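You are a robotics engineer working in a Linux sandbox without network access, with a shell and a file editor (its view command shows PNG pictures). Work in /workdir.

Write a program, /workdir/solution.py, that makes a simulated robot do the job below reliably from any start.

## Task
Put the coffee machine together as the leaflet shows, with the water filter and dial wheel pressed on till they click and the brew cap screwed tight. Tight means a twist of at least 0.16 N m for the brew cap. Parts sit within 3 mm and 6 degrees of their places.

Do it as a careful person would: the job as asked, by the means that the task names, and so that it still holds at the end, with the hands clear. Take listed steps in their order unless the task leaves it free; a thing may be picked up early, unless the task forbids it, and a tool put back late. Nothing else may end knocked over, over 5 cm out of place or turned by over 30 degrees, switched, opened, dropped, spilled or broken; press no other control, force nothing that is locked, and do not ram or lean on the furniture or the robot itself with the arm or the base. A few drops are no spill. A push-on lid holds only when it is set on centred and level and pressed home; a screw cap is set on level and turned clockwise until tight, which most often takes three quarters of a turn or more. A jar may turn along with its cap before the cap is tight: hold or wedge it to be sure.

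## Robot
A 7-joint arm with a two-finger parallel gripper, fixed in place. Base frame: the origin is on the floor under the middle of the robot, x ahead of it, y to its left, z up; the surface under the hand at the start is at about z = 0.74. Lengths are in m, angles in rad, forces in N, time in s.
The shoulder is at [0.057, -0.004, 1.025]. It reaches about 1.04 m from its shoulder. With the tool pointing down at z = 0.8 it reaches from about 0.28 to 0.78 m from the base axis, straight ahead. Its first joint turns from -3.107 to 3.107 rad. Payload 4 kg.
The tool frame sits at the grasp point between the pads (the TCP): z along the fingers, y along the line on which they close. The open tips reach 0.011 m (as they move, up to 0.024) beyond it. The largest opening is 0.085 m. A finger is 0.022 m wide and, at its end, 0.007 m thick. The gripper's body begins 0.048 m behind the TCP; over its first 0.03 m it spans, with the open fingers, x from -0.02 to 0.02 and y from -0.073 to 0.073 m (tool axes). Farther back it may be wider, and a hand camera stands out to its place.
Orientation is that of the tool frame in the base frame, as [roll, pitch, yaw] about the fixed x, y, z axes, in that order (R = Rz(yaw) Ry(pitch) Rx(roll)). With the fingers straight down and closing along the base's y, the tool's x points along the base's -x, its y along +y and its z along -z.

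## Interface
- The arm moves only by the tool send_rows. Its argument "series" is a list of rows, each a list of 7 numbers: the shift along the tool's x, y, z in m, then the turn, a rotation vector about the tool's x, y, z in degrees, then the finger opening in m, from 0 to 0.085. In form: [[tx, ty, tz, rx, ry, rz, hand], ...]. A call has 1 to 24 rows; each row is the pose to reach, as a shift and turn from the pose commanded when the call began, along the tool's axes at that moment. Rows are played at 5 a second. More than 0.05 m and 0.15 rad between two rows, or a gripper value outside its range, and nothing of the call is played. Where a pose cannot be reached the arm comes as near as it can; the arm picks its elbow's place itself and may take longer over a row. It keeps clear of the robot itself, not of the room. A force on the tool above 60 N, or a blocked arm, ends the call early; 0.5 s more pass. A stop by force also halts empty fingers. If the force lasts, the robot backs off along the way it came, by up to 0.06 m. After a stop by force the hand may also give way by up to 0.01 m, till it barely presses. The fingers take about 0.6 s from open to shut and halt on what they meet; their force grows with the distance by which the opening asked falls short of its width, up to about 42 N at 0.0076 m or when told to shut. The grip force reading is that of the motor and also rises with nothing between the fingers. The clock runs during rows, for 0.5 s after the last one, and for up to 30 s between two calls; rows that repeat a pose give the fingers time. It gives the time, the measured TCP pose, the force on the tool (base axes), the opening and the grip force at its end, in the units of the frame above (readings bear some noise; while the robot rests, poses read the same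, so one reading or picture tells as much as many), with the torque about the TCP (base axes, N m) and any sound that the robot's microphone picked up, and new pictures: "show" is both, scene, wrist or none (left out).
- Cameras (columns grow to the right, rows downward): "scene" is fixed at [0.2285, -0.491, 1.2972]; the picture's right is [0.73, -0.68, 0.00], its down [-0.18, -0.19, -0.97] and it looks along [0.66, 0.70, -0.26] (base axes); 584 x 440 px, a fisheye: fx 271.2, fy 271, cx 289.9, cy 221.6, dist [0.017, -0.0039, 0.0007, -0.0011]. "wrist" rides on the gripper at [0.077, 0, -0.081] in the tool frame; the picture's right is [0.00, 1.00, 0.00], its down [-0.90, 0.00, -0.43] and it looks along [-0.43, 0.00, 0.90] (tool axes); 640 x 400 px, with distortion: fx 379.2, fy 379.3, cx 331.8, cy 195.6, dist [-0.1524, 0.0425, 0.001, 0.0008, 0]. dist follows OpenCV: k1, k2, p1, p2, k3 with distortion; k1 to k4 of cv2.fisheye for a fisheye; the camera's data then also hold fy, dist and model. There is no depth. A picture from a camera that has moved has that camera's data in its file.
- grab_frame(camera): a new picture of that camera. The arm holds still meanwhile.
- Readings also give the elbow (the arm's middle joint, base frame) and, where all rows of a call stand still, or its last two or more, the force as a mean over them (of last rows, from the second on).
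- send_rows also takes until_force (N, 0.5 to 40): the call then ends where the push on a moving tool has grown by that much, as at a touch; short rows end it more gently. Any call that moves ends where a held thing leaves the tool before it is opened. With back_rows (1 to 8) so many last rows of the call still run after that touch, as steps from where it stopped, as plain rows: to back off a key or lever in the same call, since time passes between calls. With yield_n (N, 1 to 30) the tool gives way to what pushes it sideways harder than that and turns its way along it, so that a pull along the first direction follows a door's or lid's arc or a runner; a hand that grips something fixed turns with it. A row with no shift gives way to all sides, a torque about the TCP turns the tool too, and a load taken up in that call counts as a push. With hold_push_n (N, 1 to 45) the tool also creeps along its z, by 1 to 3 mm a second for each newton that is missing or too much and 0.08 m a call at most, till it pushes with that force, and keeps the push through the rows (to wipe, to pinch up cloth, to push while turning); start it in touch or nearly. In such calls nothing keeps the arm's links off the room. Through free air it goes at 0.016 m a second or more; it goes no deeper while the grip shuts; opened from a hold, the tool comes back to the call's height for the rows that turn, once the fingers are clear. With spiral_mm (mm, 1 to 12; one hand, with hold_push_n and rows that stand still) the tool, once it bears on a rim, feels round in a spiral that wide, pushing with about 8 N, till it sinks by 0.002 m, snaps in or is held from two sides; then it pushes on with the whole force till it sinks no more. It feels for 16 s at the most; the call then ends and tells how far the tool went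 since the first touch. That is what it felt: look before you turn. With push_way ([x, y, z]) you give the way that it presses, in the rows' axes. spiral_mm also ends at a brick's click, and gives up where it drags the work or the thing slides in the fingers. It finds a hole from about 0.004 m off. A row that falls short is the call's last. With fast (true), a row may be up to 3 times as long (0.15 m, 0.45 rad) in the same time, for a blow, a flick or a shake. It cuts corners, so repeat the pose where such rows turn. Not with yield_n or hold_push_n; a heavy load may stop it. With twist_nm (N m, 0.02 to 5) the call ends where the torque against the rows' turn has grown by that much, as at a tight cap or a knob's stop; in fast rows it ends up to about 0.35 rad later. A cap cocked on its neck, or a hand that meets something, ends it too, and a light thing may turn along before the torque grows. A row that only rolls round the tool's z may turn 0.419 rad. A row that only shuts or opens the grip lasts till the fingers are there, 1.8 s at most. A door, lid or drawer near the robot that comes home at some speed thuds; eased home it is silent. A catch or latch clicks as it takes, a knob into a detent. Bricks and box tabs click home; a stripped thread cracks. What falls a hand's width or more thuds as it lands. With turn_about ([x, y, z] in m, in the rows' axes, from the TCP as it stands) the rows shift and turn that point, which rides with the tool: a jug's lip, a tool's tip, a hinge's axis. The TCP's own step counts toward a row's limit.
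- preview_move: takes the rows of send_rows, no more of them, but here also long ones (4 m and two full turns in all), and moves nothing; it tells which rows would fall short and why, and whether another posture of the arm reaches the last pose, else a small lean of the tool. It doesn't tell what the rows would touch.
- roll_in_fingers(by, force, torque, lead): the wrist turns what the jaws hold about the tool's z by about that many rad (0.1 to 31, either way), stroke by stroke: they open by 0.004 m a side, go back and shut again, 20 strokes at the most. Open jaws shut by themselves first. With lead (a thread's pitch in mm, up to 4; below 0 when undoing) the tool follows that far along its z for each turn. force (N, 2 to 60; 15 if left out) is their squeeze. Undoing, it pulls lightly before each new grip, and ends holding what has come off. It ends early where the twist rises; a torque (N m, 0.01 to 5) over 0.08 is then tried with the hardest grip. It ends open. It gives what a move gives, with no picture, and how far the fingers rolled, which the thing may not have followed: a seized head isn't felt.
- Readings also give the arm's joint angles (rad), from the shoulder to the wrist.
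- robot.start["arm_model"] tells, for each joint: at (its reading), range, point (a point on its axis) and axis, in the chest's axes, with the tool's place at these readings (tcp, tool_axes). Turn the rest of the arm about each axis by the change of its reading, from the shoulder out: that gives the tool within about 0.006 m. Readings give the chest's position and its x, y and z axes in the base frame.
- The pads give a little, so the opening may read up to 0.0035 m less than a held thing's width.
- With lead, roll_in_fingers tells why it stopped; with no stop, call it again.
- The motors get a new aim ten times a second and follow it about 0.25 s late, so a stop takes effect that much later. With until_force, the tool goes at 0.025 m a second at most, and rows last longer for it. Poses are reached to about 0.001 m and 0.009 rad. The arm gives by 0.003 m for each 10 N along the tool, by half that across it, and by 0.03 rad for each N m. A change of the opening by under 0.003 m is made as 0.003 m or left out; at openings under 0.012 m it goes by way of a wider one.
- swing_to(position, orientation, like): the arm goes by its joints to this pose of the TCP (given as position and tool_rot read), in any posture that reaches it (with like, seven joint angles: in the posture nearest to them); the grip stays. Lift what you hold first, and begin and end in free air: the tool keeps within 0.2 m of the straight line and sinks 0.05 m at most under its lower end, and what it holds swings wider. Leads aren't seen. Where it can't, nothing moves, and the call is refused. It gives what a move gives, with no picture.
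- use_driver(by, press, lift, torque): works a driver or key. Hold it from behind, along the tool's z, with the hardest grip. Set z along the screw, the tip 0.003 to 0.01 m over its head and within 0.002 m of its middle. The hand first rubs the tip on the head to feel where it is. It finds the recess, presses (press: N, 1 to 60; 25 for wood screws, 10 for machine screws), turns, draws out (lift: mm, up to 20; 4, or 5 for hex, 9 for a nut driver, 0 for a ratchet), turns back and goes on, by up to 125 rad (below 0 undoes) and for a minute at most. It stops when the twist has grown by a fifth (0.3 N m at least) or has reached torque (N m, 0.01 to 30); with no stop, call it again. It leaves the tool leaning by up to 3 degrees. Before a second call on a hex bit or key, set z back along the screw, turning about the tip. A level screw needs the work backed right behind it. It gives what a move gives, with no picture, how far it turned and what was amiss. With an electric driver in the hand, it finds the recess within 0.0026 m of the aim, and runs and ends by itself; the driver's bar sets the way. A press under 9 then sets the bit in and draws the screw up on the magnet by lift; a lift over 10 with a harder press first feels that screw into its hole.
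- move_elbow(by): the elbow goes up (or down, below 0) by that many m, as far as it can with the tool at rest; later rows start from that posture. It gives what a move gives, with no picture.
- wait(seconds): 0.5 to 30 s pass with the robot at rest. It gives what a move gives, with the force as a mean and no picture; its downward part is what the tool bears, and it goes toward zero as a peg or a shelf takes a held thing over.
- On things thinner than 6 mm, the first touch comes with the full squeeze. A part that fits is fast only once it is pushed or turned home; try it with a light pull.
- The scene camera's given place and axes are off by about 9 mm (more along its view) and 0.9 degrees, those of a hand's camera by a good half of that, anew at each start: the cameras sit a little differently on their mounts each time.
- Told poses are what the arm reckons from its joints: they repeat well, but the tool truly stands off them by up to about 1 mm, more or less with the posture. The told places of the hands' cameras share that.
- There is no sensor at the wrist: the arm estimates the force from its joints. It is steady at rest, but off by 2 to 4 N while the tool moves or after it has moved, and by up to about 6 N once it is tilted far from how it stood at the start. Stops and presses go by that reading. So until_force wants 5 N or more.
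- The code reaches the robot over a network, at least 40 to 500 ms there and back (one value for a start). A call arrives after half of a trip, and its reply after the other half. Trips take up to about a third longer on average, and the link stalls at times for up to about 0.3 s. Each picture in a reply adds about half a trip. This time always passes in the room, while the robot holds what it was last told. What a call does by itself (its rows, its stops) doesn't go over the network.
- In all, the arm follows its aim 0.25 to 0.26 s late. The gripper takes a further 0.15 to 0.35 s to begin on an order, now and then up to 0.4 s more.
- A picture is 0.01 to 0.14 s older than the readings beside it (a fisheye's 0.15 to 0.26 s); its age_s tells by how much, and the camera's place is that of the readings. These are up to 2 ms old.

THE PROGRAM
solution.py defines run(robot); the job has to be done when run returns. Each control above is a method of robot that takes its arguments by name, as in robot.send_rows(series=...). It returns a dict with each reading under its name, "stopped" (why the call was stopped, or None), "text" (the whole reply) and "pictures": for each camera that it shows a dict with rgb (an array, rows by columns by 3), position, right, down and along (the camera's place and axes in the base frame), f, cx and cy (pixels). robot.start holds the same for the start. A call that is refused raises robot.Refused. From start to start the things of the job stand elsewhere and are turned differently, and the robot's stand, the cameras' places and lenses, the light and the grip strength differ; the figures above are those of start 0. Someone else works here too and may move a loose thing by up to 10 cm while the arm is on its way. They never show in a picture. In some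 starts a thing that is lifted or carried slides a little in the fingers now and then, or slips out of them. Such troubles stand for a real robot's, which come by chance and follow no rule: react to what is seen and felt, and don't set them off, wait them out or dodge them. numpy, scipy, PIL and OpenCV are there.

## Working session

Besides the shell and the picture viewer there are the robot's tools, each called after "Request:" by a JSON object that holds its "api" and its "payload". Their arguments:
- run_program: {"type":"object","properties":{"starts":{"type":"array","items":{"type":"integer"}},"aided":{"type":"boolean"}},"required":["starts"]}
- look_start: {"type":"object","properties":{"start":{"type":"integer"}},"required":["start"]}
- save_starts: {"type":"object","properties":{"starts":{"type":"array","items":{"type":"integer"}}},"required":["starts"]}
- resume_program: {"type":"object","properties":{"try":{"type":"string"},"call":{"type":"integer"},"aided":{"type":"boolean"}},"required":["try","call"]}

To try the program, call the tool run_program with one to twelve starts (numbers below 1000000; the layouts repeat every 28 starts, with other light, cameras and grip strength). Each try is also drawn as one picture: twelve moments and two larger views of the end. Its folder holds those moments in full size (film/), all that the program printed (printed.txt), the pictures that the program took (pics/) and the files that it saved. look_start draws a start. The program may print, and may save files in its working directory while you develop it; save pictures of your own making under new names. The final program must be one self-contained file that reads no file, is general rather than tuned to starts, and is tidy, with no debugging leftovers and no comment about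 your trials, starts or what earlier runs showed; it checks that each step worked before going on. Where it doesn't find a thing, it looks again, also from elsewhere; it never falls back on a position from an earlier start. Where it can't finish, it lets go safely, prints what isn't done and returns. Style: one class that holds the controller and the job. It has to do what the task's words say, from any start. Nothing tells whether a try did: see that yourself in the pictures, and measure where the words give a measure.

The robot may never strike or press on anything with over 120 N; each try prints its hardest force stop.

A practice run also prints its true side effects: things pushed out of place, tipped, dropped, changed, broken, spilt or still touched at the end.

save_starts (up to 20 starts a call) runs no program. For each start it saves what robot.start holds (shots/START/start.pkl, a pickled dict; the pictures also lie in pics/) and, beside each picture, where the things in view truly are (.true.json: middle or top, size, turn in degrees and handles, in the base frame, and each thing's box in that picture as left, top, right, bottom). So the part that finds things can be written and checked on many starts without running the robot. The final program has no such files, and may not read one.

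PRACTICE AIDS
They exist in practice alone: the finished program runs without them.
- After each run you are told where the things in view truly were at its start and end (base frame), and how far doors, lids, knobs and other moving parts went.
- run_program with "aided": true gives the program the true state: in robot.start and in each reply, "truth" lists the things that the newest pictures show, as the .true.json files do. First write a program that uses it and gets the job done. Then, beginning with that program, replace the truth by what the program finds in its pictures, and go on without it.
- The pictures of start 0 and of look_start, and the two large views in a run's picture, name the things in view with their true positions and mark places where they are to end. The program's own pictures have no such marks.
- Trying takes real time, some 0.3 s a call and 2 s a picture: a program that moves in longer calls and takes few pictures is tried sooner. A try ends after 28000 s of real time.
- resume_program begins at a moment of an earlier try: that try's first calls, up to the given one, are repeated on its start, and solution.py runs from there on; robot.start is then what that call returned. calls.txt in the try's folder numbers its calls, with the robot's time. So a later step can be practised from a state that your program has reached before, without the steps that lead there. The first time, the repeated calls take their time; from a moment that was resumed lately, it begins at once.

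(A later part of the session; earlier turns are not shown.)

```bash
cd /workdir; sed -n 225,480p src/50_job.py
```

```text
    # ------------------------------------------------------------ what stands where

    def things(self, but=None):
        """Shape and pose of all that is known and not in the hand."""
        poses = {**self.places, **{part.name: self.machine @ part.seat for part in self.seated}}
        known = [(part.shape, poses[part.name]) for part in PARTS
                 if part.name in poses and part is not but and not (self.held and part is self.held.part)]
        return known + ([(MACHINE, self.machine)] if self.machine is not None else [])

    def clearance(self, tools, points, but=None):
        """How near the points on the tool come to anything, at any of these poses."""
        points = np.concatenate([apply(tool, points) for tool in tools])
        gap = points[:, 2].min() - TABLE
        for shape, pose in self.things(but):
            for solid in shape.solids:
                near = points[norm(points - (pose @ solid.pose)[:3, 3], axis=1) < norm(solid.half) + 0.03]
                gap = distance(solid, pose, near).min(initial=gap)
        return gap

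    def cover(self, but=None, machine=True):
        """A function that gives the faces which may hide something in a view."""
        faces = [apply(pose, shape.faces) for shape, pose in self.things(but) if machine or shape is not MACHINE]
        faces = np.concatenate([NO_FACES, *faces])
        if self.held and self.held.part is not but:
            load = apply(inverse(self.camera.mount) @ self.held.pose, self.held.part.shape.faces)
            return lambda view: np.concatenate([apply(view.from_base, faces), load])
        return lambda view: apply(view.from_base, faces)

    def map_table(self, views):
        """Mark where the table is bare or bears known things. Far-off rest is taken for a steep hill."""
        cells = table_cells(self.arm.shoulder + (0.3, 0, 0), 1.0, 0.005)
        votes = [sample((likeness(view.colour, "table") - 0.4) * view.free, warp(view, cells)) for view in views]
        bare = sum(votes) > 0.1
        bare |= distance(MACHINE.solids[0], self.machine, cells.reshape(-1, 3)).reshape(bare.shape) < 0.02
        bare = cv2.morphologyEx(np.uint8(bare), cv2.MORPH_OPEN, np.ones((4, 4)))
        table = cv2.morphologyEx(bare, cv2.MORPH_CLOSE, cv2.getStructuringElement(cv2.MORPH_ELLIPSE, (29, 29)))
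        inside, outside = (0.005 * cv2.distanceTransform(mask, cv2.DIST_L2, 5) for mask in (table, 1 - table))
        far = norm((cells - self.arm.shoulder)[..., :2], axis=2) > 0.6
        self.ground = Bag(cells=cells, inside=inside, hill=np.minimum(1.6 * outside, 0.28) * far)

    def on_ground(self, layer, points):
        return sample(layer, (points[:, :2] - self.ground.cells[0, 0, :2]) / 0.005)

    # ------------------------------------------------------------ seeing

    def picture(self):
        return view_from(self.robot.grab_frame(camera="wrist")["pictures"]["wrist"], self.width, self.camera)

    def bearing(self, point):
        return np.arctan2(*(point - self.arm.shoulder)[1::-1])

    def look(self, target, heading, slant, span, either_side=False):
        """A picture of the target from that far off, with the camera slanted toward the heading."""
        aim = self.camera.mount[:3, 3] + span * np.array([-np.sin(SIGHT), 0, np.cos(SIGHT)])
        points, options = np.concatenate([hand_points(OPEN), self.load_points()]), []
        for side, turn, less in product((0, 180)[:1 + either_side], (0, 25, -25, 50, -50), (0, 10, 25, 45)):
            tool = pointing_down(heading + (side + turn) * DEG, slant - SIGHT - less * DEG)
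            wanted = shifted(tool, target - tool[:3, :3] @ aim)
            tool = within_reach(self.arm, wanted)
            cost = abs(turn) / 60 + less / (12 if either_side else 25)
            cost += (25 if either_side else 8) * norm(tool - wanted) / span
            options.append((cost + min(strain(self.arm, tool[None]).min(), 30) / 3, tool))
        least, best = np.inf, None
        for cost, tool in sorted(options, key=lambda option: option[0]):
            for _ in range(20):
                if cost < least and (self.clearance([tool], points) < 0.03 or self.hills([tool]).dip > 0):
                    cost, tool = cost + 0.3, within_reach(self.arm, shifted(tool, UP * 0.015))
            if cost < least:
                cost += 80 * self.hills([tool]).height
            if either_side and cost < least:
                eye = apply(tool, self.camera.mount[:3, 3])
                ray = np.linspace(eye, target + 0.06 * unit(eye - target), 25)
                cost += 3 * (self.clearance([np.eye(4)], ray) < 0.01)
            if cost < least:
                least, best = cost, tool
        self.go(best)
        return self.picture()

    def hills(self, tools):
        """How high the hills are under the hand, where there may be a wall, and how deep it dips into them."""
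        points = np.concatenate([apply(tool, hand_points(OPEN)[::3]) for tool in tools])
        heights = self.on_ground(self.ground.hill, points) if self.ground else np.zeros(1)
        return Bag(height=heights.max(), dip=max(0, (heights + TABLE - points[:, 2]).max()))

    def overhead(self, bearing, radius):
        target = (*(self.arm.shoulder[:2] + radius * np.array([np.cos(bearing), np.sin(bearing)])), TABLE)
        return self.look(np.array(target), bearing + np.pi / 2, 0, 0.47)

    def find_machine(self):
        """Look to ever wider sides for the red body, and take pictures from all round it."""
        first = self.bearing(self.tool[:3, 3])
        for side in (0, -1, 1, -2, 2, -3, 3):
            view = self.overhead(first + side * 1.5 * SWEEP, 0.55)
            cells = table_cells(view.tool[:2, 3], 0.4, 0.005) + UP * 0.135
            red = sample(likeness(view.colour, "red") * view.free, warp(view, cells)) > 0.6
            red = cv2.erode(np.uint8(red), np.ones((7, 7))) > 0
            if red.sum() < 10:
                continue
            target = np.median(cells[red], 0) - UP * 0.135
            bearing = self.bearing(target)
            views = [self.look(target, bearing + heading, 0, 0.47) for heading in (np.pi / 2, np.pi / 4)]
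            for pose in candidates(relief(views, target, 0.32, 0.004), MACHINE, np.eye(4), 1):
                self.machine = pose
                views += [self.look(pose[:3, 3] + UP * 0.05, bearing + heading * DEG, slant * DEG, 0.36)
                          for heading, slant in ((140, 35), (80, 8), (15, 30), (-35, 5), (-85, 35), (-140, 10))]
                if self.calibrate(views):
                    return
                self.camera.mount, self.camera.table = self.camera.told, USUAL_TABLE
        raise Trouble("the machine was not found")

    def measure_table(self, views):
        """Take the table's colour in this light from a band round the machine."""
        cells, colours = table_cells(self.machine[:2, 3], 0.25, 0.01).reshape(-1, 3), []
        band = cells[np.abs(distance(MACHINE.solids[0], self.machine, cells) - 0.07) < 0.04]
        for view in views:
            shown = band[in_sight(view, view.from_base, band, self.cover()(view))]
            colours += list(sample(view.colour, project(view, apply(view.from_base, shown))) + view.zero)
        if colours:
            self.camera.table = np.median([table_colour(view.colour + view.zero, np.median(colours, 0))
                                           for view in views], 0)

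    def calibrate(self, views):
        """Fit the machine's place and the camera's mount together; the finger pads then pin down the mount's shift."""
        self.measure_table(views)
        camera = self.camera
        whole = [view_from(view.picture, None, camera) for view in views]
        pivot, slack, reaches = camera.mount[:3, 3], (4, 4, 7, 11, 11, 11), (12, 8, 6, 4, 3)
        for _ in range(3):
            machine, mount = self.machine, camera.mount

            def pose_in(view, x):
                return inverse(view.tool @ nudged(mount, x[6:], pivot)) @ nudged(machine, x, machine[:3, 3])
            spread = np.array([*reaches[0] * 0.4 * ON_TABLE, *slack]) * MM
            x = fit(MACHINE_HULL, views, pose_in, spread, no_cover, reaches)
            self.machine, mount = nudged(machine, x, machine[:3, 3]), nudged(mount, x[6:], pivot)
            shift = fit(PADS, whole, lambda _, x: inverse(shifted(mount, x)), np.full(3, 1.5 * MM), no_cover)
            camera.mount = shifted(mount, shift)
            pivot, slack, reaches = PADS.points.mean(0), (0, 0, 0, 6, 6, 6), (4, 3, 2, 2)
            views = [view_from(view.picture, view.opening, camera) for view in views]
        return judge(MACHINE, views, lambda view: view.from_base @ self.machine, no_cover).score > 0.3

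    def refit(self, shape, pose, views, spread, cover):
        """The pose that suits the views best near this one, and how well it does."""
        pivot = apply(pose, shape.points.mean(0))
        x = fit(shape, views, lambda view, x: view.from_base @ nudged(pose, x, pivot), spread, cover)
        pose = nudged(pose, x, pivot)
        return Bag(pose=pose, **vars(judge(shape, views, lambda view: view.from_base @ pose, cover)))

    def weigh(self, part, pose, views, spread, prior):
        """Refit a loose part, and rank the fit by how likely such a pose is."""
        middle = apply(pose, part.middle)
        views = [view for view in views if norm(apply(view.from_base, middle)[:2]) < apply(view.from_base, middle)[2]]
        found = self.refit(part.shape, pose, views, spread, self.cover(part))
        found.part, found.middle = part, apply(found.pose, part.middle)
        found.prior = prior * 0.8 ** sum(norm(apply(miss, part.middle) - found.middle) < 0.02
                                         and miss[:3, 2] @ found.pose[:3, 2] > 0.7 for miss in self.misses)
        found.rank = found.prior * found.score
        return found

    def fit_flat(self, part, pose, views, doubt, prior=1.0):
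        """The best fit of a part that lies flat, trying both ways round where its ends differ."""
        ends = (0, np.pi) if part.turns == 1 or flips_of(pose) == 1 else (0,)
        poses = [nudged(pose, np.array([0, 0, 0, 0, 0, end]), apply(pose, part.middle)) for end in ends]
        fits = [self.weigh(part, pose, views, doubt * ON_TABLE, prior * share) for pose, share in zip(poses, (1, 0.92))]
        return best_borne_out(fits)

    def fit_askew(self, part, pose, views, prior):
        """Fits of a part that may lean on something near this pose."""
        fits = []
        for x, y in ((0, 0), (1, 0), (-1, 0), (0, 1), (0, -1)):
            leaning = nudged(pose, np.array([0, 0, 0, x, y, 0]) * 14 * DEG, apply(pose, part.middle))
            for doubt in (7 * MM, 3 * MM):
                found = self.weigh(part, leaning, views, doubt * ANYHOW, prior)
                leaning = found.pose
            fits.append(found)
        return fits

    def has_room(self, part, pose, slack):
        """Whether the part would be over the table there and reach into nothing by more than that slack."""
        skin = apply(pose, part.shape.skin)
        gaps = [skin[:, 2].min() - TABLE]
        for shape, other in self.things(part):
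            for solid in shape.solids:
                gaps.append(distance(solid, other, skin + UP * WELLS * (solid is MACHINE.solids[0])).min())
            if shape is not MACHINE:
                gaps += [distance(solid, pose, apply(other, shape.skin)).min() for solid in part.shape.solids]
        return min(gaps) > -slack and self.on_ground(self.ground.inside, apply(pose, part.middle)[None])[0] > 4 * MM

    def could_lean(self, part, pose, slack):
        """Whether the part would have room there and touch something."""
        return self.has_room(part, pose, slack) and self.clearance([pose], part.shape.skin, part) < slack

    def could_rest(self, part, pose):
        """Whether the part could lie there with something under its middle."""
        foot = np.array([[*apply(pose, part.middle)[:2], apply(pose, part.shape.skin)[:, 2].min()]])
        return abs(self.clearance([np.eye(4)], foot, part)) < 3 * MM and self.could_lean(part, pose, 3 * MM)

    def is_in_seat(self, part, pose, slack=1.0):
        """Whether the part would lie in its seat at this pose, if perhaps not yet all the way."""
        off = inverse(self.machine @ part.seat) @ pose
        shift, back = apply(off, part.middle) - part.middle, unit(part.way[-2] - part.way[-1])
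        turn = np.arccos(np.clip(min(off[2, 2], off[0, 0] if part.turns == 1 else 1), -1, 1))
        most = {"push": 0.07, "screw": 0.014}.get(part.finish, 0.008)
        return (norm(np.cross(shift, back)) < 6 * MM * slack and abs(shift @ back) < most * slack
                and turn < 12 * DEG * slack ** 1.5)

    def suspects(self, part, ground, views, floors):
        """Where the part seems to lie flat at one of these heights over the table, the likeliest first."""
        found = [self.fit_flat(part, pose, views, 3 * MM, rest.prior * (0.92 if floor else 1))
                 for rest in part.rests if rest.prior == 1 or self.lost is not None
                 for floor in floors
                 for pose in candidates(ground, part.shape, shifted(rest.pose, UP * floor), 6 if floor else 14)
                 if self.could_lean(part, pose, 3 * MM if self.lost is None else 10 * MM)]
        return sorted(found, key=lambda found: -found.rank)

    def sweep(self, radius):
        """Pictures of the table to both sides of the machine, and their relief."""
        middle = self.bearing(self.machine[:3, 3])
        views = [self.overhead(middle + side * SWEEP, radius) for side in np.arange(-3.5, 4)]
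        return views, relief(views, self.arm.shoulder + apply(spin(middle), np.array([0.4, 0, 0])), 0.72)

    def survey(self):
        """Map the table and find the parts on it."""
        views, ground = self.sweep(0.55)
        self.map_table(views)
        fits = [found for part in PARTS for found in self.suspects(part, ground, views, FLOORS[:1])]
        for found in sorted(fits, key=lambda found: -found.rank):
            if is_seen(found) and found.part.name not in self.places and self.could_rest(found.part, found.pose):
                self.places[found.part.name] = found.pose

    def without_ghosts(self, part, fits, views):
        """The fits but those through which the views still show the edges of known things."""
        core, through = part.middle + 0.85 * (part.shape.faces - part.middle), np.zeros(len(fits))
        for view, (shape, pose) in product(views, self.things(part)):
            points, pixels, normals = trace(shape, view, view.from_base @ pose, self.cover(part)(view))
            points, shown = apply(view.from_base @ pose, points), support(view, pixels, normals) - 0.35
            for k, found in enumerate(fits):
                near = norm(np.cross(unit(points), apply(view.from_base, found.middle)), axis=1) < 0.05
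                if near.any():
                    through[k] += shown[near] @ hidden(points[near], apply(view.from_base @ found.pose, core))
        return [found for found, amount in zip(fits, through) if amount < 0.1 * found.edge * found.count]

    def seek(self, part, ground, views, floors, guesses):
        """The likeliest fit, if any, of a part that has gone astray and may lie anyhow."""
        flat = self.without_ghosts(part, self.suspects(part, ground, views, floors), views)
        fits = [found for found in flat if self.could_rest(part, found.pose)]
        seeds = [(pose, 1) for pose in guesses]
        for flips in range(3):
            seeds += [(found.pose, found.prior) for found in flat if flips_of(found.pose) == flips][:2]
        leaning = [found for pose, prior in seeds for found in self.fit_askew(part, pose, views, 0.88 * prior)]
        for found in sorted(leaning, key=lambda found: -found.rank)[:1]:
            leaning += self.fit_askew(part, found.pose, views, found.prior)
        fits += [found for found in leaning
                 if self.could_lean(part, found.pose, 4.5 * MM) or self.is_in_seat(part, found.pose, 2.5)]
        seat = self.machine @ part.seat
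```

```bash
cd /workdir; cat src/30_vision.py
```

```text
# ---------------------------------------------------------------- pictures

COLOURS = {  # ranges of brightness, red - green and yellow - blue, as logarithms relative to the table
    "table": ((-0.6, 0.3), (-0.03, 0.04), (-0.05, 0.09)),
    "black": ((-4.0, -0.6), (-0.13, 0.05), (-0.3, 0.08)),
    "grey": ((-1.9, -0.2), (-0.14, 0.0), (-0.3, 0.0)),
    "steel": ((-0.7, 1.0), (-0.15, 0.02), (-0.32, 0.0)),
    "white": ((-0.3, 0.6), (-0.12, -0.02), (-0.26, -0.06)),
    "clear": ((-0.7, -0.05), (-0.3, -0.04), (-0.4, -0.05)),
    "blue": ((-1.2, 0.1), (-0.9, -0.18), (-1.2, -0.35)),
    "gold": ((-1.8, 0.6), (0.03, 0.4), (0.3, 2.0)),
    "purple": ((-1.6, 0.4), (0.08, 0.8), (-1.0, -0.12)),
    "red": ((-2.2, 0.1), (0.22, 1.8), (-0.1, 0.7)),
}
USUAL_TABLE = np.float32([4.8, 0.13, 0.32])  # serves only until the machine is found


def likeness(colours, name):
    """One for colours in the range of that name, falling to zero outside it."""
    low, high = np.float32(COLOURS[name]).T
    beyond = np.maximum(np.maximum(low - colours, colours - high), 0) / np.float32([0.2, 0.025, 0.04])
    return np.exp(-(beyond ** 2).sum(-1))


def table_colour(colours, guess):
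    """The commonest colour near the guess."""
    colours = colours[::4, ::4].reshape(-1, 3)
    for width in (2, 1.5, 1, 1):
        near = norm((colours - guess) / (0.5, 0.04, 0.06), axis=1) < width
        if near.mean() > 0.04:
            guess = np.median(colours[near], 0)
    return guess


def project(view, points):
    """Pixels of points given in the camera's axes."""
    x, y = np.moveaxis(np.clip(points[..., :2] / np.maximum(points[..., 2:], MM), -1.5, 1.5), -1, 0)
    k1, k2, p1, p2, k3 = view.dist
    r = x * x + y * y
    gain = 1 + r * (k1 + r * (k2 + r * k3))
    bent = np.stack([x * gain + 2 * p1 * x * y + p2 * (r + 2 * x * x),
                     y * gain + p1 * (r + 2 * y * y) + 2 * p2 * x * y], -1)
    return bent * view.focal + view.centre


def sample(image, pixels):
    """The image at these pixels ([row, column, 2] or a list of them); zero outside."""
    if pixels.ndim == 2:
        return sample(image, pixels[None])[0] if len(pixels) else image[0, :0]
    return cv2.remap(image, pixels.astype(np.float32), None, cv2.INTER_LINEAR)


def doubled(directions):
    """Directions with their angles doubled, so that opposite ones become the same."""
    x, y = np.moveaxis(directions, -1, 0)
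    return np.stack([x * x - y * y, 2 * x * y], -1)


def edge_field(tone, faint):
    """For each pixel the doubled normal of its edge; short where that is faint or as soft as a shadow."""
    x, y = cv2.Sobel(tone, -1, 1, 0, scale=1 / 8), cv2.Sobel(tone, -1, 0, 1, scale=1 / 8)
    xx, yy, xy = (cv2.transform(a * b, np.ones((1, 3))) for a, b in ((x, x), (y, y), (x, y)))
    slope = np.sqrt(xx + yy) + 1e-6
    weight = np.clip(2.5 - 2.2 * cv2.GaussianBlur(slope, (0, 0), 2) / slope, 0, 1) / (xx + yy + faint ** 2)
    return cv2.merge([(xx - yy) * weight, 2 * xy * weight])


def camera_pose(picture):
    axes = np.column_stack([picture[name] for name in ("right", "down", "along")])
    return frame(picture["position"], Rotation.from_matrix(axes).as_matrix())


def view_from(picture, opening, camera):
    """A picture made ready for matching. The fingers are blanked out if their opening is given."""
    rgb = picture["rgb"].astype(np.float32)
    tone = cv2.GaussianBlur(np.log(rgb + 40), (0, 0), 0.6)
    colour = np.log(cv2.GaussianBlur(rgb, (0, 0), 1.2) + 6) @ OPPONENTS
    zero = np.float32([table_colour(colour, camera.table)[0], *camera.table[1:]])
    tool = camera_pose(picture) @ inverse(camera.told)
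    view = Bag(picture=picture, opening=opening, tool=tool, from_base=inverse(tool @ camera.mount),
               zero=zero, colour=colour - zero, tone=tone,
               faint=2 * float(np.median(norm(tone[:, 2:] - tone[:, :-2], axis=2))) + 0.01, dist=picture["dist"],
               focal=np.array([picture["f"], picture["fy"]]), centre=np.array([picture["cx"], picture["cy"]]),
               free=np.pad(np.ones((rgb.shape[0] - 10, rgb.shape[1] - 10), np.float32), 5))
    if opening is not None:
        for corners in project(view, apply(inverse(camera.mount), finger_faces(opening))):
            cv2.fillConvexPoly(view.free, corners.round().astype(np.int32), 0)
    view.free = cv2.erode(view.free, np.ones((5, 5)))
    view.edges = edge_field(tone, view.faint) * view.free[..., None]
    return view


def hidden(points, faces):
    """Which points lie behind one of the triangles, all in the camera's axes."""
    a, b, c = faces.transpose(1, 0, 2)
    planes = np.cross(a, b), np.cross(b, c), np.cross(c, a)
    volume = (a * planes[1]).sum(1)
    u, v, w = (np.float32(points) @ np.float32(plane.T * np.sign(volume)) for plane in planes)
    nearer = np.float32(1 - 0.8 * MM / norm(points, axis=1, keepdims=True))
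    return ((np.minimum(np.minimum(u, v), w) >= 0) & (np.float32(np.abs(volume)) < nearer * (u + v + w))).any(1)


def outlined(shape, eye):
    """Indices of the shape's edge points that are on a crease facing the eye or on its silhouette."""
    left, right = ((eye - shape.points) * np.stack([shape.left, shape.right])).sum(2) > 0
    return np.flatnonzero((left != right) | (shape.crease & left))


def in_sight(view, pose, points, faces):
    """Which points of a shape at this pose the view shows; faces are in the camera's axes."""
    points = apply(pose, points)
    shown = sample(view.free, project(view, points)) > 0.9
    if shown.any():
        rays, corners = points[shown, :2] / points[shown, 2:], faces[..., :2] / np.maximum(faces[..., 2:], MM)
        near = ((corners.max(1) > rays.min(0)) & (corners.min(1) < rays.max(0))).all(1)
        shown[shown] = ~hidden(points[shown], faces[near])
    return shown


def trace(shape, view, pose, cover):
    """The shape's edge points that the view shows, their pixels and their normals there."""
    chosen = outlined(shape, inverse(pose)[:3, 3])
    chosen = chosen[in_sight(view, pose, shape.points[chosen], np.concatenate([apply(pose, shape.faces), cover]))]
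    pixels = project(view, apply(pose, shape.points[chosen]))
    along = project(view, apply(pose, shape.points[chosen] + 0.1 * MM * shape.along[chosen])) - pixels
    return shape.points[chosen], pixels, unit(along)[:, ::-1] * (1, -1)


def support(view, pixels, normals):
    """How clearly the view shows an edge with that normal at each of the pixels (-1 to 1)."""
    fields = [sample(view.edges, pixels + aside * normals) for aside in (-1, 0, 1)]
    return (fields * doubled(normals)).sum(2).max(0)


def nearest_edges(view, pixels, normals, reach):
    """How far along each normal the likeliest edge lies (in pixels), and how clear it is (0 to 1)."""
    steps = np.arange(-reach - 1.5, reach + 1.6, 0.5)
    across = pixels[:, None] + normals[:, None] * steps[:, None]
    along = normals[:, None, ::-1] * (1, -1)
    profile = sum(sample(view.tone, across + along * aside) for aside in np.linspace(-2.2, 2.2, 5)) / 5
    slope = norm(profile[:, 2:] - profile[:, :-2], axis=2)
    before, here, after, steps = slope[:, :-2], slope[:, 1:-1], slope[:, 2:], steps[2:-2]
    peaks = (here > before) & (here >= after)
    clear = peaks * here ** 2 / (here ** 2 + view.faint ** 2) * sample(view.free, across[:, 2:-2])
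    best = np.arange(len(pixels)), (clear * np.sqrt(here) * np.exp(-2 * (steps / reach) ** 2)).argmax(1)
    fraction = (before - after)[best] / np.minimum((before - 2 * here + after)[best], -1e-9)
    return steps[best[1]] + 0.25 * np.clip(fraction, -1, 1), clear[best]


def best_on_grid(traces, now):
    """A coarse-to-fine search over the three parameters that move the edges most."""
    effect = np.sqrt(2 * np.mean(np.concatenate([t.across for t in traces]) ** 2, 0)) + 1e-3
    chosen = np.argsort(-effect)[:3]
    shift, span = np.zeros(len(now)), 2.5 * effect[chosen]
    while span.max() > 3:
        step = max(span.max() / 9, 1)
        grid = np.stack(np.meshgrid(*(np.arange(-n, n + 1) * step for n in np.round(span / step)), indexing="ij"), -1)
        shifts = np.tile(shift, (grid[..., 0].size, 1))
        shifts[:, chosen] += grid.reshape(len(shifts), -1) / effect[chosen]
        score, count = 0, 0
        for t in traces:
            some = slice(None, None, len(t.pixels) // 150 + 1)
            field = sample(cv2.GaussianBlur(t.view.edges, (0, 0), 0.5 * step),
                           t.pixels[some] + np.moveaxis(t.slope[some] @ shifts.T, -1, 0))
            score += field.reshape(len(shifts), -1) @ np.float32(doubled(t.normals[some]).ravel())
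            count += field.shape[1]
        shift = shifts[np.argmax(score / count * np.exp(-0.015 * ((now + shifts) ** 2).sum(1)))]
        span = np.minimum(span, 2 * step)
    return shift


def fit(shape, views, pose_in, spread, cover, reaches=(4, 2.5, 1.5)):
    """The parameters (about zero, with this spread) that lay the shape's edges best on the pictures.

    pose_in(view, parameters) is the shape's pose in a camera's axes; cover(view) gives the faces before it.
    """
    units = np.diag(spread)[np.flatnonzero(spread)]
    now = np.zeros(len(units))
    for reach in (None, *reaches):
        traces = []
        for view in views:
            points, pixels, normals = trace(shape, view, pose_in(view, now @ units), cover(view))
            if len(points) > 8:
                poses = [pose_in(view, now @ units + 0.01 * step) for step in units]
                slope = 100 * np.stack([project(view, apply(pose, points)) - pixels for pose in poses], -1)
                across = (normals[..., None] * slope).sum(1)
                traces.append(Bag(view=view, pixels=pixels, normals=normals, slope=slope, across=across))
        if not traces:
            break
        if reach is None:
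            now += best_on_grid(traces, now)
            continue
        offset, clear = np.concatenate([nearest_edges(t.view, t.pixels, t.normals, reach) for t in traces], 1)
        slope = np.concatenate([t.across for t in traces])
        shift = np.zeros(len(now))
        for _ in range(8):
            weight = 0.5 * clear / (1 + ((slope @ shift - offset) / (0.15 * reach + 0.1)) ** 2)
            shift = np.linalg.solve(slope.T * weight @ slope + np.eye(len(now)), slope.T * weight @ offset - now)
        now += shift
    return now @ units


def judge(shape, views, pose_in, cover):
    """How well the pictures bear a pose out: by edges, by colours, and by how much steel outshines black."""
    edges, colours = [], [np.zeros((0, 3), np.float32) for _ in shape.spots]
    for view in views:
        pose, faces = pose_in(view), cover(view)
        _, pixels, normals = trace(shape, view, pose, faces)
        if len(pixels) > 8:
            edges += list(support(view, pixels, normals))
            faces = np.concatenate([apply(pose, shape.faces), faces])
            for k, (_, spots) in enumerate(shape.spots):
                spots = apply(pose, spots[in_sight(view, pose, spots, faces)])
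                colours[k] = np.concatenate([colours[k], sample(view.colour, project(view, spots))])
    named = [(name, seen) for (name, _), seen in zip(shape.spots, colours)]
    weights = np.sqrt([len(seen) for seen in colours]) + 1e-9
    shares = [(likeness(seen, name).sum() + 0.5) / (len(seen) + 1) for name, seen in named]
    edge, colour = sum(edges) / (len(edges) + 15), np.exp(weights @ np.log(shares) / weights.sum())
    steel, black = (dict(named).get(name, ()) for name in ("steel", "black"))
    contrast = steel[:, 0].mean() - black[:, 0].mean() if len(steel) and len(black) else 0
    return Bag(edge=edge, colour=colour, score=edge * colour, contrast=contrast, count=len(edges))


def warp(view, cells):
    """The pixels of a grid of points in the base frame."""
    size = np.array(cells.shape[1::-1])
    return cv2.resize(np.float32(project(view, apply(view.from_base, cv2.resize(cells, size // 4)))), size)


def table_cells(centre, half, step):
    ticks = step * np.arange(-2 * int(half / step / 2), 2 * int(half / step / 2))
    return np.stack(np.meshgrid(centre[0] + ticks, centre[1] + ticks, [TABLE]), -1)[:, :, 0]


def relief(views, centre, half, step=0.002):
    """How well the views agree on an edge over each cell of the table, by its level (4 mm each) and direction."""
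    cells = table_cells(centre, half, step)

    @cache
    def field(level):
        total, weight = np.zeros((*cells.shape[:2], 2), np.float32), np.full(cells.shape[:2], 0.3, np.float32)
        for view in views:
            pixels = warp(view, cells + UP * 0.004 * level)
            free = cv2.erode(sample(view.free, pixels), None)
            x, y, width, height = cv2.boundingRect(np.uint8(free > 0))
            if width:
                seen = np.s_[y:y + height, x:x + width]
                total[seen] += edge_field(sample(view.tone, pixels[seen]), view.faint) * cv2.merge([free[seen]] * 2)
                weight += free
        return [np.int8(np.round(120 * cv2.GaussianBlur(plane / weight, (0, 0), 0.6))) for plane in cv2.split(total)]

    @lru_cache(100)
    def response(level, direction):
        x, y = field(level)
        return cv2.addWeighted(x, np.cos(direction * np.pi / 5), y, np.sin(direction * np.pi / 5), 0)
    return Bag(cells=cells, step=step, response=response)


def candidates(ground, shape, rest, count):
    """The likeliest places of a shape that lies on the table in this way."""
    chosen = []
    for aside in ((0.15, 0.05), (-0.05, 0.15), (-0.15, -0.05), (0.05, -0.15)):
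        above = inverse(frame((*aside, 0.45), (np.pi, 0, 0))) @ rest
        outer = outlined(shape, inverse(above)[:3, 3])
        chosen += list(outer[~hidden(apply(above, shape.points[outer]), apply(above, shape.faces))])
    chosen = np.sort(chosen)
    chosen = chosen[np.abs(shape.along[chosen] @ rest[2, :3]) < 0.7]
    chosen = chosen[np.linspace(0, len(chosen) - 1, 120).astype(int)]
    points, along = apply(rest, shape.points[chosen]) / ground.step, shape.along[chosen] @ rest[:2, :3].T
    levels, slants = np.round(points[:, 2] * ground.step / 0.004), np.arctan2(along[:, 0], -along[:, 1])
    rim = int(norm(points[:, :2], axis=1).max()) + 2
    rows, columns = (size - 2 * rim for size in ground.cells.shape[:2])
    is_round = np.abs((unit(points[:, :2]) * along).sum(1)).max() < 0.3
    angles = np.linspace(0, 2 * np.pi, 1 if is_round else 2 * int(1.4 * rim), endpoint=False)
    best, turn = np.zeros((2, rows, columns), np.int16)
    for index, angle in enumerate(angles):
        offsets, score = np.round(apply(spin(angle), points)).astype(int) + rim, np.zeros_like(best)
        for (x, y, _), level, direction in zip(offsets, levels, np.round((slants + angle) * 10 / np.pi) % 10):
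            score += ground.response(level, direction)[y:y + rows, x:x + columns]
        turn[score > best] = index
        np.maximum(best, score, out=best)
    peaks = np.argwhere((best == cv2.dilate(best, np.ones((9, 9)))) & (best > 7 * len(points)))
    peaks = peaks[np.argsort(-best[tuple(peaks.T)])[:count]]
    return [frame(ground.cells[y + rim, x + rim]) @ spin(angles[turn[y, x]]) @ rest for y, x in peaks]
```

```bash
cd /workdir; cat src/60_handle.py; cat wrap.py; cat ed.py
```

```text
    # ------------------------------------------------------------ handling

    def pick(self, part, plan):
        grasp, pose, tool = plan.grasp, self.places[part.name], plan.source.pose @ plan.grasp.pose
        self.set_fingers(plan.source.opening)
        self.go(self.backed(tool), [tool])
        found = self.refit(part.shape, pose, [self.picture()], 1.2 * MM * ON_TABLE, self.cover(part))
        if found.edge < 0.25 or found.edge < 0.5 and found.score < 0.1:
            self.misses.append(pose)
            raise Trouble("it is no longer where it was")
        self.places[part.name], tool = found.pose, found.pose @ inverse(pose) @ tool
        self.move(self.backed(tool, 0.04))
        if self.follow(line(self.tool, tool, 0.005), until_force=9):  # the joints' friction may pass for a touch
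            self.move(tool, step=0.005, until_force=8)
        self.settle(tool)
        tool = self.tool
        self.set_fingers(0)
        if not max(grasp.width - 5 * MM, 0.2 * grasp.width) < self.width < grasp.width + 3 * MM:
            self.misses.append(pose)
            self.lost = pose
            self.let_go(plan.source.opening)
            raise Trouble("the fingers missed it")
        pose = inverse(grasp.pose)
        pose[[0, 2], 3] = (inverse(tool) @ found.pose)[[0, 2], 3]
        if part.finish == "screw" and self.is_in_seat(part, found.pose):
            self.take(self.robot.roll_in_fingers(by=-14, force=18, torque=3 * TIGHT, lead=-4))
            self.set_fingers(0)
            tool = self.tool
        self.held, self.lost = Bag(part=part, width=self.width, pose=pose, taken=pose), None
        self.held.seen = self.see_load(self.picture(), pose, SLIDE * (0.3, 1, 0.2)).pose
        if self.follow(line(self.tool, shifted(tool, UP * 0.03), 0.005), until_force=15):
            self.move(tool, step=0.005)
            self.let_go(plan.source.opening)
            self.lost, self.fast = found.pose, part.finish == "click" and self.is_in_seat(part, found.pose)
            raise Trouble("it is caught on something")
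        self.fast, self.misses = False, []

    def shove(self, part):
        """Push a part that no grasp reaches to where one may."""
        self.lost = self.places[part.name]
        plan = self.plan_shove(part)
        self.misses += [self.lost] * (1 if plan else 4)  # what cannot even be touched is likely a false find
        if not plan:
            raise Trouble("no grasp is free")
        above, start, end = plan.tools
        self.set_fingers(0)
        self.go(above, [start, end])
        self.move(start, step=0.005, until_force=12)
        self.follow(line(self.tool, end, 0.005), until_force=10)
        self.lost = self.places[part.name] = plan.pose
        back = between(self.tool, start, 0.2)
        self.move(back, self.backed(back, 0.07), step=0.01)

    def let_go(self, opening=None):
        """Open the fingers and draw them back."""
        if self.held:
            self.places[self.held.part.name] = self.tool @ self.held.pose
        self.held = None
        self.set_fingers(opening or min(OPEN, self.width + 0.009))
        self.move(self.backed(self.tool), step=0.01)

    def tools_for(self, pose, way):
        """Where the tool has to be for its load to pass along this way to the pose."""
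        return [shifted(pose, offset) @ inverse(self.held.pose) for offset in way]

    def advance(self, goal, way, force):
        """Push on toward the goal and a little beyond. Returns how far short of it the tool ends."""
        self.follow(line(self.tool, shifted(goal, way * MM), 0.002), until_force=force)
        return (goal - self.tool)[:3, 3] @ way

    def press(self, way, force, **more):
        """Bear along this way with that force for a moment, then take the strain out of the arm."""
        self.follow([self.tool] * 7, hold_push_n=force, push_way=(way @ self.tool[:3, :3]).tolist(), **more)
        self.follow([shifted(self.tool, -way * GIVE * (force - 3))])

    def set_aside(self, target):
        """Stand the load on the table."""
        part, tools = self.held.part, self.tools_for(target.pose, target.way)
        self.go(tools[0], tools[1:])
        self.has_slid(self.picture())
        tools = self.tools_for(target.pose, target.way)
        self.settle(tools[0])
        self.advance(shifted(tools[-1], -UP * 3 * MM), -UP, 6)
        self.let_go()
        self.places[part.name] = target.pose

    def put_down(self):
        """Set the load on the table in the way that the hand manages best."""
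        part, grasp = self.held.part, Bag(pose=inverse(self.held.pose), width=round(self.width, 3))
        spot = self.free_spot(part)
        targets = [(self.stage(part, [grasp], rest, spot).rate(0), rest.flips) for rest in part.rests]
        target = min(targets, key=lambda pair: pair[0].cost + 3 * pair[1])[0]
        if target.cost == np.inf:
            raise Trouble("there is no room to put it down")
        self.set_aside(target)

    def enter(self, part, tools, way):
        """Lead the load into its seat, feeling for the opening if need be. Returns whether it went in."""
        allowed = {"click": 4, "screw": 10, "push": 10}.get(part.finish, 2.2) * MM
        legs = zip([self.tool, *tools[1:]], tools[1:-1])
        if self.follow([pose for start, end in legs for pose in line(start, end, 0.005)], until_force=9):
            return False
        self.settle(tools[-2])
        if self.advance(tools[-1], way, 10) > allowed:
            self.press(way, 9, spiral_mm=4)
            self.advance(shifted(self.tool, way * ((tools[-1] - self.tool)[:3, 3] @ way)), way, 10)
        return -3 * MM < (tools[-1] - self.tool)[:3, 3] @ way < allowed and not self.has_slid(self.picture())

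    def insert(self, part, target):
        """Bring the held part to its seat, fasten it there and let go. Returns the seat as it was seen."""
        way, tools = unit(target.way[-1] - target.way[-2]), self.tools_for(target.pose, target.way)
        self.go(tools[0], tools[1:])
        for _ in range(2):
            view = self.picture()
            if self.has_slid(view):
                raise Trouble("it has slid in the fingers")
            seat = self.see_machine(view) @ target.pose
            if self.machine_doubtful:
                raise Trouble("the machine has moved")
            tools = self.tools_for(seat, target.way)
            if self.enter(part, tools, way):
                break
            inside = (self.tool - tools[-2])[:3, 3] @ way
            self.move(*([shifted(self.tool, -way * inside)] if inside > 0 else []), tools[1], tools[0], step=0.005)
        else:
            self.lost = seat  # it may be the wrong way up
            raise Trouble("it would not go in")
        if part.finish == "screw":
            self.screw()
        if part.finish == "click":
            self.click_home(26)
        self.let_go()
        return seat

    def click_home(self, most):
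        """Press ever harder until it clicks."""
        for force in range(18, most + 1, 4):
            if not self.fast:
                self.press(-UP, force)

    def press_top(self, part, seat):
        """Press a part home with shut fingers on its top. Returns whether it clicked."""
        tool = frame(rotation=self.tool[:3, :3])
        touch = shifted(tool, seat[:3, 3] + UP * 2 * part.middle[2] - tool[:3, 2] * fingertip(0))
        self.move(shifted(touch, UP * 0.03))
        self.set_fingers(0)
        self.move(shifted(touch, UP * 0.014))
        self.advance(touch, -UP, 8)
        self.click_home(38)
        self.move(shifted(touch, UP * 0.04))
        return self.fast

    def push_home(self, part, seat):
        """Push the bin on with shut fingers on its handle. Returns whether it stops at its seat's depth."""
        tool, way = frame(rotation=self.tool[:3, :3]), seat[:3, 1]
        tip = tool[:3, 2] * fingertip(0)
        touch = shifted(tool, apply(seat, np.array([0, -43.6, 31]) * MM) - tip - way * 0.011 * abs(tool[2, 2]))
        ready = shifted(touch, -way * (0.018 + (seat - self.places[part.name])[:3, 3] @ way))
        self.move(self.backed(ready))
        self.set_fingers(0)
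        self.move(ready)
        self.follow(line(self.tool, shifted(touch, -way * 0.006), 0.004), until_force=12)
        for force in (8, 10, 12):
            stopped = self.follow(line(self.tool, shifted(touch, way * 0.011), 0.001), until_force=force)
            short = (touch - self.tool)[:3, 3] @ way
            if short < 1.5 * MM:
                break
        self.places[part.name] = shifted(seat, -way * max(short, 0))
        back = shifted(self.tool, -way * 0.015)
        self.move(back, self.backed(back), step=0.01)
        return stopped and short < 2.5 * MM or self.check(part)

    def screw(self):
        """Turn the cap on until even a fresh grip no longer moves it with TIGHT."""
        self.places[self.held.part.name] = self.tool @ self.held.pose
        self.held = None
        for _ in range(4):
            reply = self.robot.roll_in_fingers(by=14, force=18, torque=TIGHT, lead=4)
            self.take(reply)
            self.opening = min(self.width, OPEN)
            self.fast = "twist" in str(reply["stopped"]) and abs(reply["fingers rolled"]) < 0.3
            if self.fast:
                break

    def check(self, part):
        """Whether the part is seen at its seat, from above or else also from the side."""
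        self.open_hand()
        seat, views = self.machine @ part.seat, []
        middle, front = apply(seat, part.middle), np.arctan2(-seat[1, 1], -seat[0, 1])
        for heading in (None, front, front + np.pi / 2):
            view = self.picture() if heading is None else self.look(middle, heading, 50 * DEG, 0.27, either_side=True)
            view.from_base = view.from_base @ self.see_machine(view)
            views.append(view)
            found = self.refit(part.shape, seat, views, 2.5 * MM * ANYHOW, self.cover(part))
            off = inverse(seat) @ found.pose
            turn = norm(rotation_of(off)[:3 if part.turns else 2])
            shift = norm(apply(off, part.middle) - part.middle)
            if found.edge > 0.3 and shift < (1.4 + 0.4 * len(views)) * MM and turn < (1.5 + len(views)) * DEG:
                return True
        return False

    def finish(self, part, seat):
        """Do what a part in its seat still needs. Returns whether it is then as it should be."""
        if part.finish == "push":
            return self.push_home(part, seat)
        if part.finish == "click":
            return self.fast or self.press_top(part, seat)
        return (self.fast or not part.finish) and self.check(part)

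    def return_to_seat(self, part, plan):
        """Bring the empty hand to where this plan would have left it. Returns the seat as it is seen from there."""
        tool = shifted(plan.target.pose, plan.target.way[-1]) @ plan.grasp.pose
        self.set_fingers(plan.source.opening)
        self.go(self.backed(tool), [tool])
        return self.see_machine(self.picture()) @ self.machine @ part.seat

    def bring(self, part, to_seat):
        """Take a part to its seat, or else to the open. After any trouble, get the hand free and begin again."""
        self.fast, self.lost, self.misses, plan = False, None, [], None
        for _ in range(14):
            try:
                if self.machine_doubtful:
                    self.remeasure_machine()
                if self.held:
                    self.put_down()
                self.open_hand()
                if len(self.misses) > 14 or not self.locate(part):
                    print(f"{part.name}: it is nowhere to be had")
                    return False
                fell_in = plan and plan.direct and self.is_in_seat(part, self.places[part.name])
                if fell_in and self.finish(part, self.return_to_seat(part, plan)):
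                    return True
                plan = self.plan(part, to_seat) or self.plan(part, to_seat, cramped=True)
                if not plan:
                    self.shove(part)
                    continue
                self.pick(part, plan)
                if not plan.direct:
                    self.set_aside(plan.target)
                    if not to_seat:
                        return True
                elif self.finish(part, self.insert(part, plan.target)):
                    return True
                else:
                    self.lost = self.places[part.name]
                    raise Trouble("it is not home")
            except (Trouble, self.robot.Refused) as trouble:
                print(f"{part.name}: {trouble}")
                if plan:
                    self.failures[id(plan.grasp)] += 1
        return False

    def stand_clear(self):
        """Set down whatever is in the hand and lift the hand away."""
        for step in (lambda: self.held and self.put_down(), self.open_hand,
                     lambda: self.move(*self.rise(self.tool, self.load_points()))):
            try:
                step()
            except (Trouble, self.robot.Refused) as trouble:
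                print(f"While clearing away: {trouble}")

    def build(self):
        try:
            self.find_machine()
            self.survey()
            for part in PARTS:
                for other in self.hemmed_in_by(part):
                    self.bring(other, to_seat=False)
                if not self.bring(part, to_seat=True):
                    break
                self.seated.append(part)
        except (Trouble, self.robot.Refused) as trouble:
            print(trouble)
        self.stand_clear()
        missing = [part.name for part in PARTS[len(self.seated):]]
        print(f"Not done: {', '.join(missing)}." if missing else "The coffee machine is put together.")


def run(robot):
    CoffeeMachineBuilder(robot).build()
"""development wrapper: logs, truth errors, state for resume"""
import sys, pickle, time, traceback, os
import numpy as np
import sol
from sol import *
P={p.name:p for p in PARTS}
LOG=open('log.txt','w'); REP=open('replies.txt','w')
def f(v,k=1e3,d=1): return '['+' '.join('%.*f'%(d,x*k) for x in np.ravel(v))+']'
def pf(M): return f(M[:3,3])+f(rotation_of(M),1/DEG)
class Proxy:
    def __init__(s,robot,n=0):
        s.robot=robot; s.start=robot.start; s.Refused=robot.Refused; s.n=n; s.truth={}; s.fresh=set(); s.t=0; s.pics=[]; s.last=robot.start; s.note(robot.start)
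    def note(s,r):
        if r.get('truth'):
            s.fresh={t['name'] for t in r['truth']}
            for t in r['truth']: s.truth[t['name']]=t
        s.t=r.get('t',s.t)
    def __getattr__(s,name):
        def call(**kw):
            s.n+=1
            short={k:(v if k!='series' else '%d rows last %s'%(len(v),np.round(v[-1],4).tolist())) for k,v in kw.items()}
            try: r=getattr(s.robot,name)(**kw)
            except s.Refused as e:
                log('REFUSED',name,str(e)[:200],{k:np.round(v,3).tolist() for k,v in kw.items() if k!='series'}); raise
            s.note(r); s.last=r
            REP.write('#%d %s %s\n%s\n'%(s.n,name,short,r['text'] if name!='grab_frame' else '')); REP.flush()
            extra=[k for k in r if k not in ('stopped','text','t','position','tool_rot','force','mean force','moment','width','grasp_force','joint angles','elbow','truth','pictures','chest position','chest axes','hardest press of base, trunk or arm so far','stops so far','taken','stopped in row') and not k.startswith('joints allow') and not k.startswith('stopped in')]
            if name!='preview_move' and (r.get('stopped') or extra): log('  >',name,'stopped=%s'%str(r.get('stopped'))[:60],{k:r[k] for k in extra},'F',r.get('force'),'at',r.get('position'))
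            return r
        return call
RB=None
def log(*a):
    LOG.write('%4d %5.0f '%(RB.n,RB.t)+' '.join(str(x) for x in a)+'\n'); LOG.flush()
def tpose(t):
    return frame((*t['centre'][:2],TABLE))@spin(t['yaw']*DEG)
class Dev(CoffeeMachineBuilder):
    def terr(s,part,pose):
        t=RB.truth.get(part.name)
        if not t or part.name not in RB.fresh: return '-'
        yaw=np.arctan2(pose[1,0],pose[0,0])/DEG-t['yaw']
        return 'err'+f(apply(pose,part.middle)-t['centre'])+(' yaw%.1f'%((yaw+180/part.turns)%(360/part.turns)-180/part.turns) if part.turns else '')+' tilt%s'%t['tilt']
    def inmachine(s,part):
        t=RB.truth.get(part.name); m=RB.truth.get('coffee machine')
        if not t or part.name not in RB.fresh: return '-'
        return 'TRUE c'+f(apply(inverse(tpose(m)),np.array(t['centre'])),d=0)+' exp'+f(apply(part.seat,part.middle),d=0)+' ft'+f(np.array(t['foot_top_z'])-TABLE,d=0)+' yaw%.0f tilt%s'%((t['yaw']-m['yaw']+180)%360-180,t['tilt'])
    def save(s,tag):
        d={k:v for k,v in vars(s).items() if k not in('robot','seated','held','failures','_found','_fit')}
        d['seated']=[p.name for p in s.seated]; d['held']=s.held and Bag(**{**vars(s.held),'part':s.held.part.name})
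        pickle.dump(d,open('state%d.pkl'%RB.n,'wb')); log('== STATE',tag)
    def picture(s):
        v=super().picture()
        RB.pics.append(dict(n=RB.n,pic=v.picture,width=s.width,truth=RB.last.get('truth'),machine=s.machine,places=dict(s.places),seated=[p.name for p in s.seated],
             held=s.held and (s.held.part.name,s.held.pose.copy()),who=sys._getframe(1).f_code.co_name,camera=Bag(**vars(s.camera))))
        if KEEP: pickle.dump(RB.pics[-1],open('view%d.pkl'%RB.n,'wb'))
        RB.pics.clear()
        return v
    def find_machine(s):
        super().find_machine(); t=RB.truth.get('coffee machine')
        log('machine',pf(s.machine),'err',t and pf(inverse(tpose(t))@s.machine),'mount',pf(inverse(s.camera.told)@s.camera.mount))
    def survey(s):
        super().survey(); log('survey missing',[p.name for p in PARTS if p.name not in s.places])
    def locate(s,part,*a,**k):
        r=super().locate(part,*a,**k); log('located',part.name,*((f(s.places[part.name][:3,3],d=0),'up%.0f'%(np.arccos(np.clip(s.places[part.name][2,2],-1,1))/DEG),s.terr(part,s.places[part.name]),s._insp) if r else ('NOT FOUND',RB.truth.get(part.name)))); return r
    def plan(s,part,*a,**k):
        t0=time.process_time(); pl=super().plan(part,*a,**k)
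        if not pl: log('plan NONE'); return pl
        g=pl.grasp; z=g.pose[:3,2]
        log('plan w%.0f lean%.0f at%s g%.1f s%.1f t%.1f%s %.0fs'%(g.width*1e3,np.degrees(np.arctan2(-g.pose[2,0],-z[2])),f(apply(g.pose,UP*fingertip(g.width)),d=0),g.cost,pl.source.cost,pl.target.cost,'' if pl.direct else ' STAGE',time.process_time()-t0))
        return pl
    def plan_shove(s,part):
        r=super().plan_shove(part); r and log('SHOVE from',f(r.tools[1][:3,3],d=0),'to',f(r.tools[2][:3,3],d=0),'tilt%.0f cost%.1f'%(np.arccos(-r.tools[1][2,2])/DEG,r.cost)); return r
    def pick(s,part,plan):
        super().pick(part,plan); log('picked width %.1f force %s'%(s.width*1e3,RB.last.get('grasp_force')))
    def see_load(s,*a):
        r=super().see_load(*a); s._loads=[*getattr(s,'_loads',[])[-1:],r]; return r
    def has_slid(s,view):
        before=s.held.seen; r=super().has_slid(view); p=s.held.part; a,b=s._loads; d=b.pose@inverse(before)
        log('  load','SLID' if r else 'same',f((apply(b.pose,p.middle)-apply(before,p.middle))[[0,2]]),'t%.1f e%.2f>%.2f'%(rotation_of(d)[1]/DEG,a.edge,b.edge),s.terr(p,s.tool@s.held.pose)); return r
    def refit(s,*a):
        s._fit=super().refit(*a); return s._fit
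    def see_machine(s,view):
        m=super().see_machine(view); log('  machine seen',pf(inverse(s.machine)@m@s.machine),'e%.2f n%d'%(s._fit.edge,s._fit.count),'DOUBT' if s.machine_doubtful else ''); return m
    def remeasure_machine(s):
        old=s.machine; super().remeasure_machine(); log('REMEASURED',pf(inverse(old)@s.machine))
    def fit_flat(s,*a):
        s._found=super().fit_flat(*a); return s._found
    def seek(s,part,*a):
        t0=time.process_time(); r=s._found=super().seek(part,*a); t=RB.truth.get(part.name,{})
        log('  SEEK',r and f(r.middle,d=0)+' up%.0f e%.2f c%.2f r%.2f'%(np.arccos(np.clip(r.pose[2,2],-1,1))/DEG,r.edge,r.colour,r.rank),'true',f(t.get('centre',0),d=0),t.get('tilt'),'' if part.name in RB.fresh else 'OLD','%.0fs'%(time.process_time()-t0)); return r
    def inspect(s,part,pose,least):
        r=super().inspect(part,pose,least); s._insp=s._found and 'e%.2f c%.2f'%(s._found.edge,s._found.colour)
        if not r: log('  inspect failed',part.name,s._insp)
        return r
    def return_to_seat(s,*a):
        log('  INSEAT'); return super().return_to_seat(*a)
    def can_follow(s,poses):
        r=super().can_follow(poses)
        if not r: log('  NOROAD',RB.last.get('text','')[:150])
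        return r
    def advance(s,goal,way,force,*a,**k):
        r=super().advance(goal,way,force,*a,**k); log('  advance short %.1f'%(r*1e3),'off',f((s.tool-goal)[:3,3]),'F',f(s.force,1)); return r
    def press(s,way,force,**k):
        a=s.tool; r=super().press(way,force,**k); log('  press',force,k,'moved',f((s.tool-a)[:3,3]),'F',f(s.force,1),'fast',s.fast); return r
    def let_go(s,*a,**k):
        if s.held and s.machine is not None: log('  letgo at',pf(inverse(s.machine@s.held.part.seat)@s.tool@s.held.pose)[:40],'F',f(s.force,1))
        return super().let_go(*a,**k)
    def check(s,part,*a,**k):
        n=RB.n; r=super().check(part,*a,**k); g=s._fit; off=inverse(s.machine@part.seat)@g.pose
        log('  check',part.name,f(apply(off,part.middle)-part.middle),f(rotation_of(off),1/DEG),'e%.2f c%.2f n%d calls%d'%(g.edge,g.colour,g.count,RB.n-n),r,s.inmachine(part)); return r
    def bring(s,part,to_seat):
        s.save(part.name); r=super().bring(part,to_seat); log(('DONE' if to_seat else 'CLEARED') if r else 'FAILED',part.name,s.inmachine(part)); return r
    def raise_elbow(s):
        n=RB.n; z=RB.last['elbow'][2]; t=s.tool; super().raise_elbow()
        if RB.n>n: log('  ELBOW',z,'->',RB.last['elbow'][2],'tool moved',pf(inverse(t)@s.tool))
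    def low_road(s,*a):
        r=super().low_road(*a); L=s.load_points(); log('  road n%d'%len(r),' '.join('%d'%((apply(t,L)[:,2].min()-TABLE)*1e3) for t in r[::3])); return r
class Dropper(Dev):
    """lets each part fall once, at a random moment"""
    def insert(s,part,target):
        if part.name not in s.dropped:
            s.dropped.add(part.name); tools=s.tools_for(target.pose,target.way); u=s.dice.random(); load=s.load_points()
            if u<s.mix[0]:
                s.go(tools[0],tools[1:]); seat=s.see_machine(s.picture())@target.pose; tools=s.tools_for(seat,target.way)
                w=[tools[0]]
                for t in tools[1:-1]: w+=line(w[-1],t,.005)
                k=s.dice.integers(len(w)); how='seat'; w+=[w[-1]]*2
            else:
                sw=strain(s.arm,np.array(tools)).argmin(); road=s.low_road(tools[0],postures(s.arm,tools[0])[sw],np.concatenate([hand_points(round(s.width,3)),load]))
                if not s.can_follow(road): s.dropped.discard(part.name); return super().insert(part,target)
                w=[s.tool]
                for t in road: w+=line(w[-1],t,.03)
                k=s.dice.integers(len(w)); how='road'; w+=[w[-1]]*2
            if k>3: s.follow(w[1:k-2])
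            poses=w[max(1,k-2):k+3]; held=s.held; s.held=None; rows=s.rows_to(poses); s.opening=min(OPEN,s.width+.005)
            for r in rows[-3:]: r[6]=s.opening
            s.take(s.robot.send_rows(series=rows))
            s.places.pop(part.name); s.lost=s.tool@held.pose
            log('DROP',how,part.name,'at',f(apply(inverse(s.machine),apply(s.lost,part.middle)),d=0),'seat',f(apply(part.seat,part.middle),d=0))
            s.set_fingers(s.opening)
            raise Trouble('dropped on purpose')
        return super().insert(part,target)
def dropper(robot,mix=(.15,),state=None):
    B=begin(robot,Dropper,state); B.dropped=set(); B.mix=mix; B.dice=np.random.default_rng(int(os.getcwd().split('start')[-1].split('_')[0])); return B
class Tipper(Dev):
    """lays parts on a side or upside down first"""
    def tip(s,part):
        levels=sorted({r.flips for r in part.rests}-{0})
        if 1 not in levels: return
        for level in [1,1] if s.dice.random()<.5 or 2 not in levels or part.name=='water tank' else [1,2]:
            s.open_hand()
            if not s.locate(part): return
            spot=s.free_spot(part); src=s.source(part); rests=[r for r in part.rests if r.flips==level]
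            for _ in range(12):
                r=rests[s.dice.integers(len(rests))]
                pl=s.transfer(part,src,[(0,s.site(part,part.grasps,frame(spot)@spin(s.dice.uniform(0,6.283))@r.pose@part.twins,np.array(down(.02,0)),AMPLE))])
                if pl.cost<8: break
            else: log('TIP none',part.name,level); return
            s.pick(part,pl); s.set_aside(pl.target); log('TIPPED',part.name,level,f(pl.target.pose[:3,2],1))
    def bring(s,part,to_seat):
        if to_seat:
            s.lost,s.misses=None,[]
            try: s.tip(part)
            except Trouble: log('TIP trouble')
            s.hide=not s.held; s.was=s.lost
        return super().bring(part,to_seat)
    def locate(s,part):
        if getattr(s,'hide',False):
            s.hide=False; s.lost=shifted(s.places.pop(part.name) if part.name in s.places else s.was,np.array([*s.dice.normal(0,.02,2),.03]))
        return super().locate(part)
def tipper(robot):
    B=begin(robot,Tipper); B.dice=np.random.default_rng(int(os.getcwd().split('start')[-1].split('_')[0])); return B
KEEP=True
_init=Trouble.__init__
def _tinit(self,*a): _init(self,*a); log('!! TROUBLE',*a,'in',sys._getframe(1).f_code.co_name,'<',sys._getframe(2).f_code.co_name,'<',sys._getframe(3).f_code.co_name)
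Trouble.__init__=_tinit
def begin(robot,cls=None,state=None):
    global RB
    cls=cls or Dev
    if state is None:
        RB=Proxy(robot); return cls(RB)
    RB=Proxy(robot,int(state.split('state')[-1][:-4])); B=cls.__new__(cls); d=pickle.load(open(state,'rb')); vars(B).update(d); B.robot=RB
    B.failures=Counter(); B.seated=[P[n] for n in B.seated]
    if B.held: B.held.part=P[B.held.part]
    return B
class F:
    def __init__(s,name): s.p='/workdir/src/'+name if name[0].isdigit() else name; s.s=open(s.p).read()
    def rep(s,a,b):
        assert s.s.count(a)==1,(s.s.count(a),a); s.s=s.s.replace(a,b); return s
    def swap(s,a,b,new):
        i=s.s.index(a); j=s.s.index(b,i); s.s=s.s[:i]+new+s.s[j:]; return s
    def __enter__(s): return s
    def __exit__(s,e,*a):
        if not e: open(s.p,'w').write(s.s)
```

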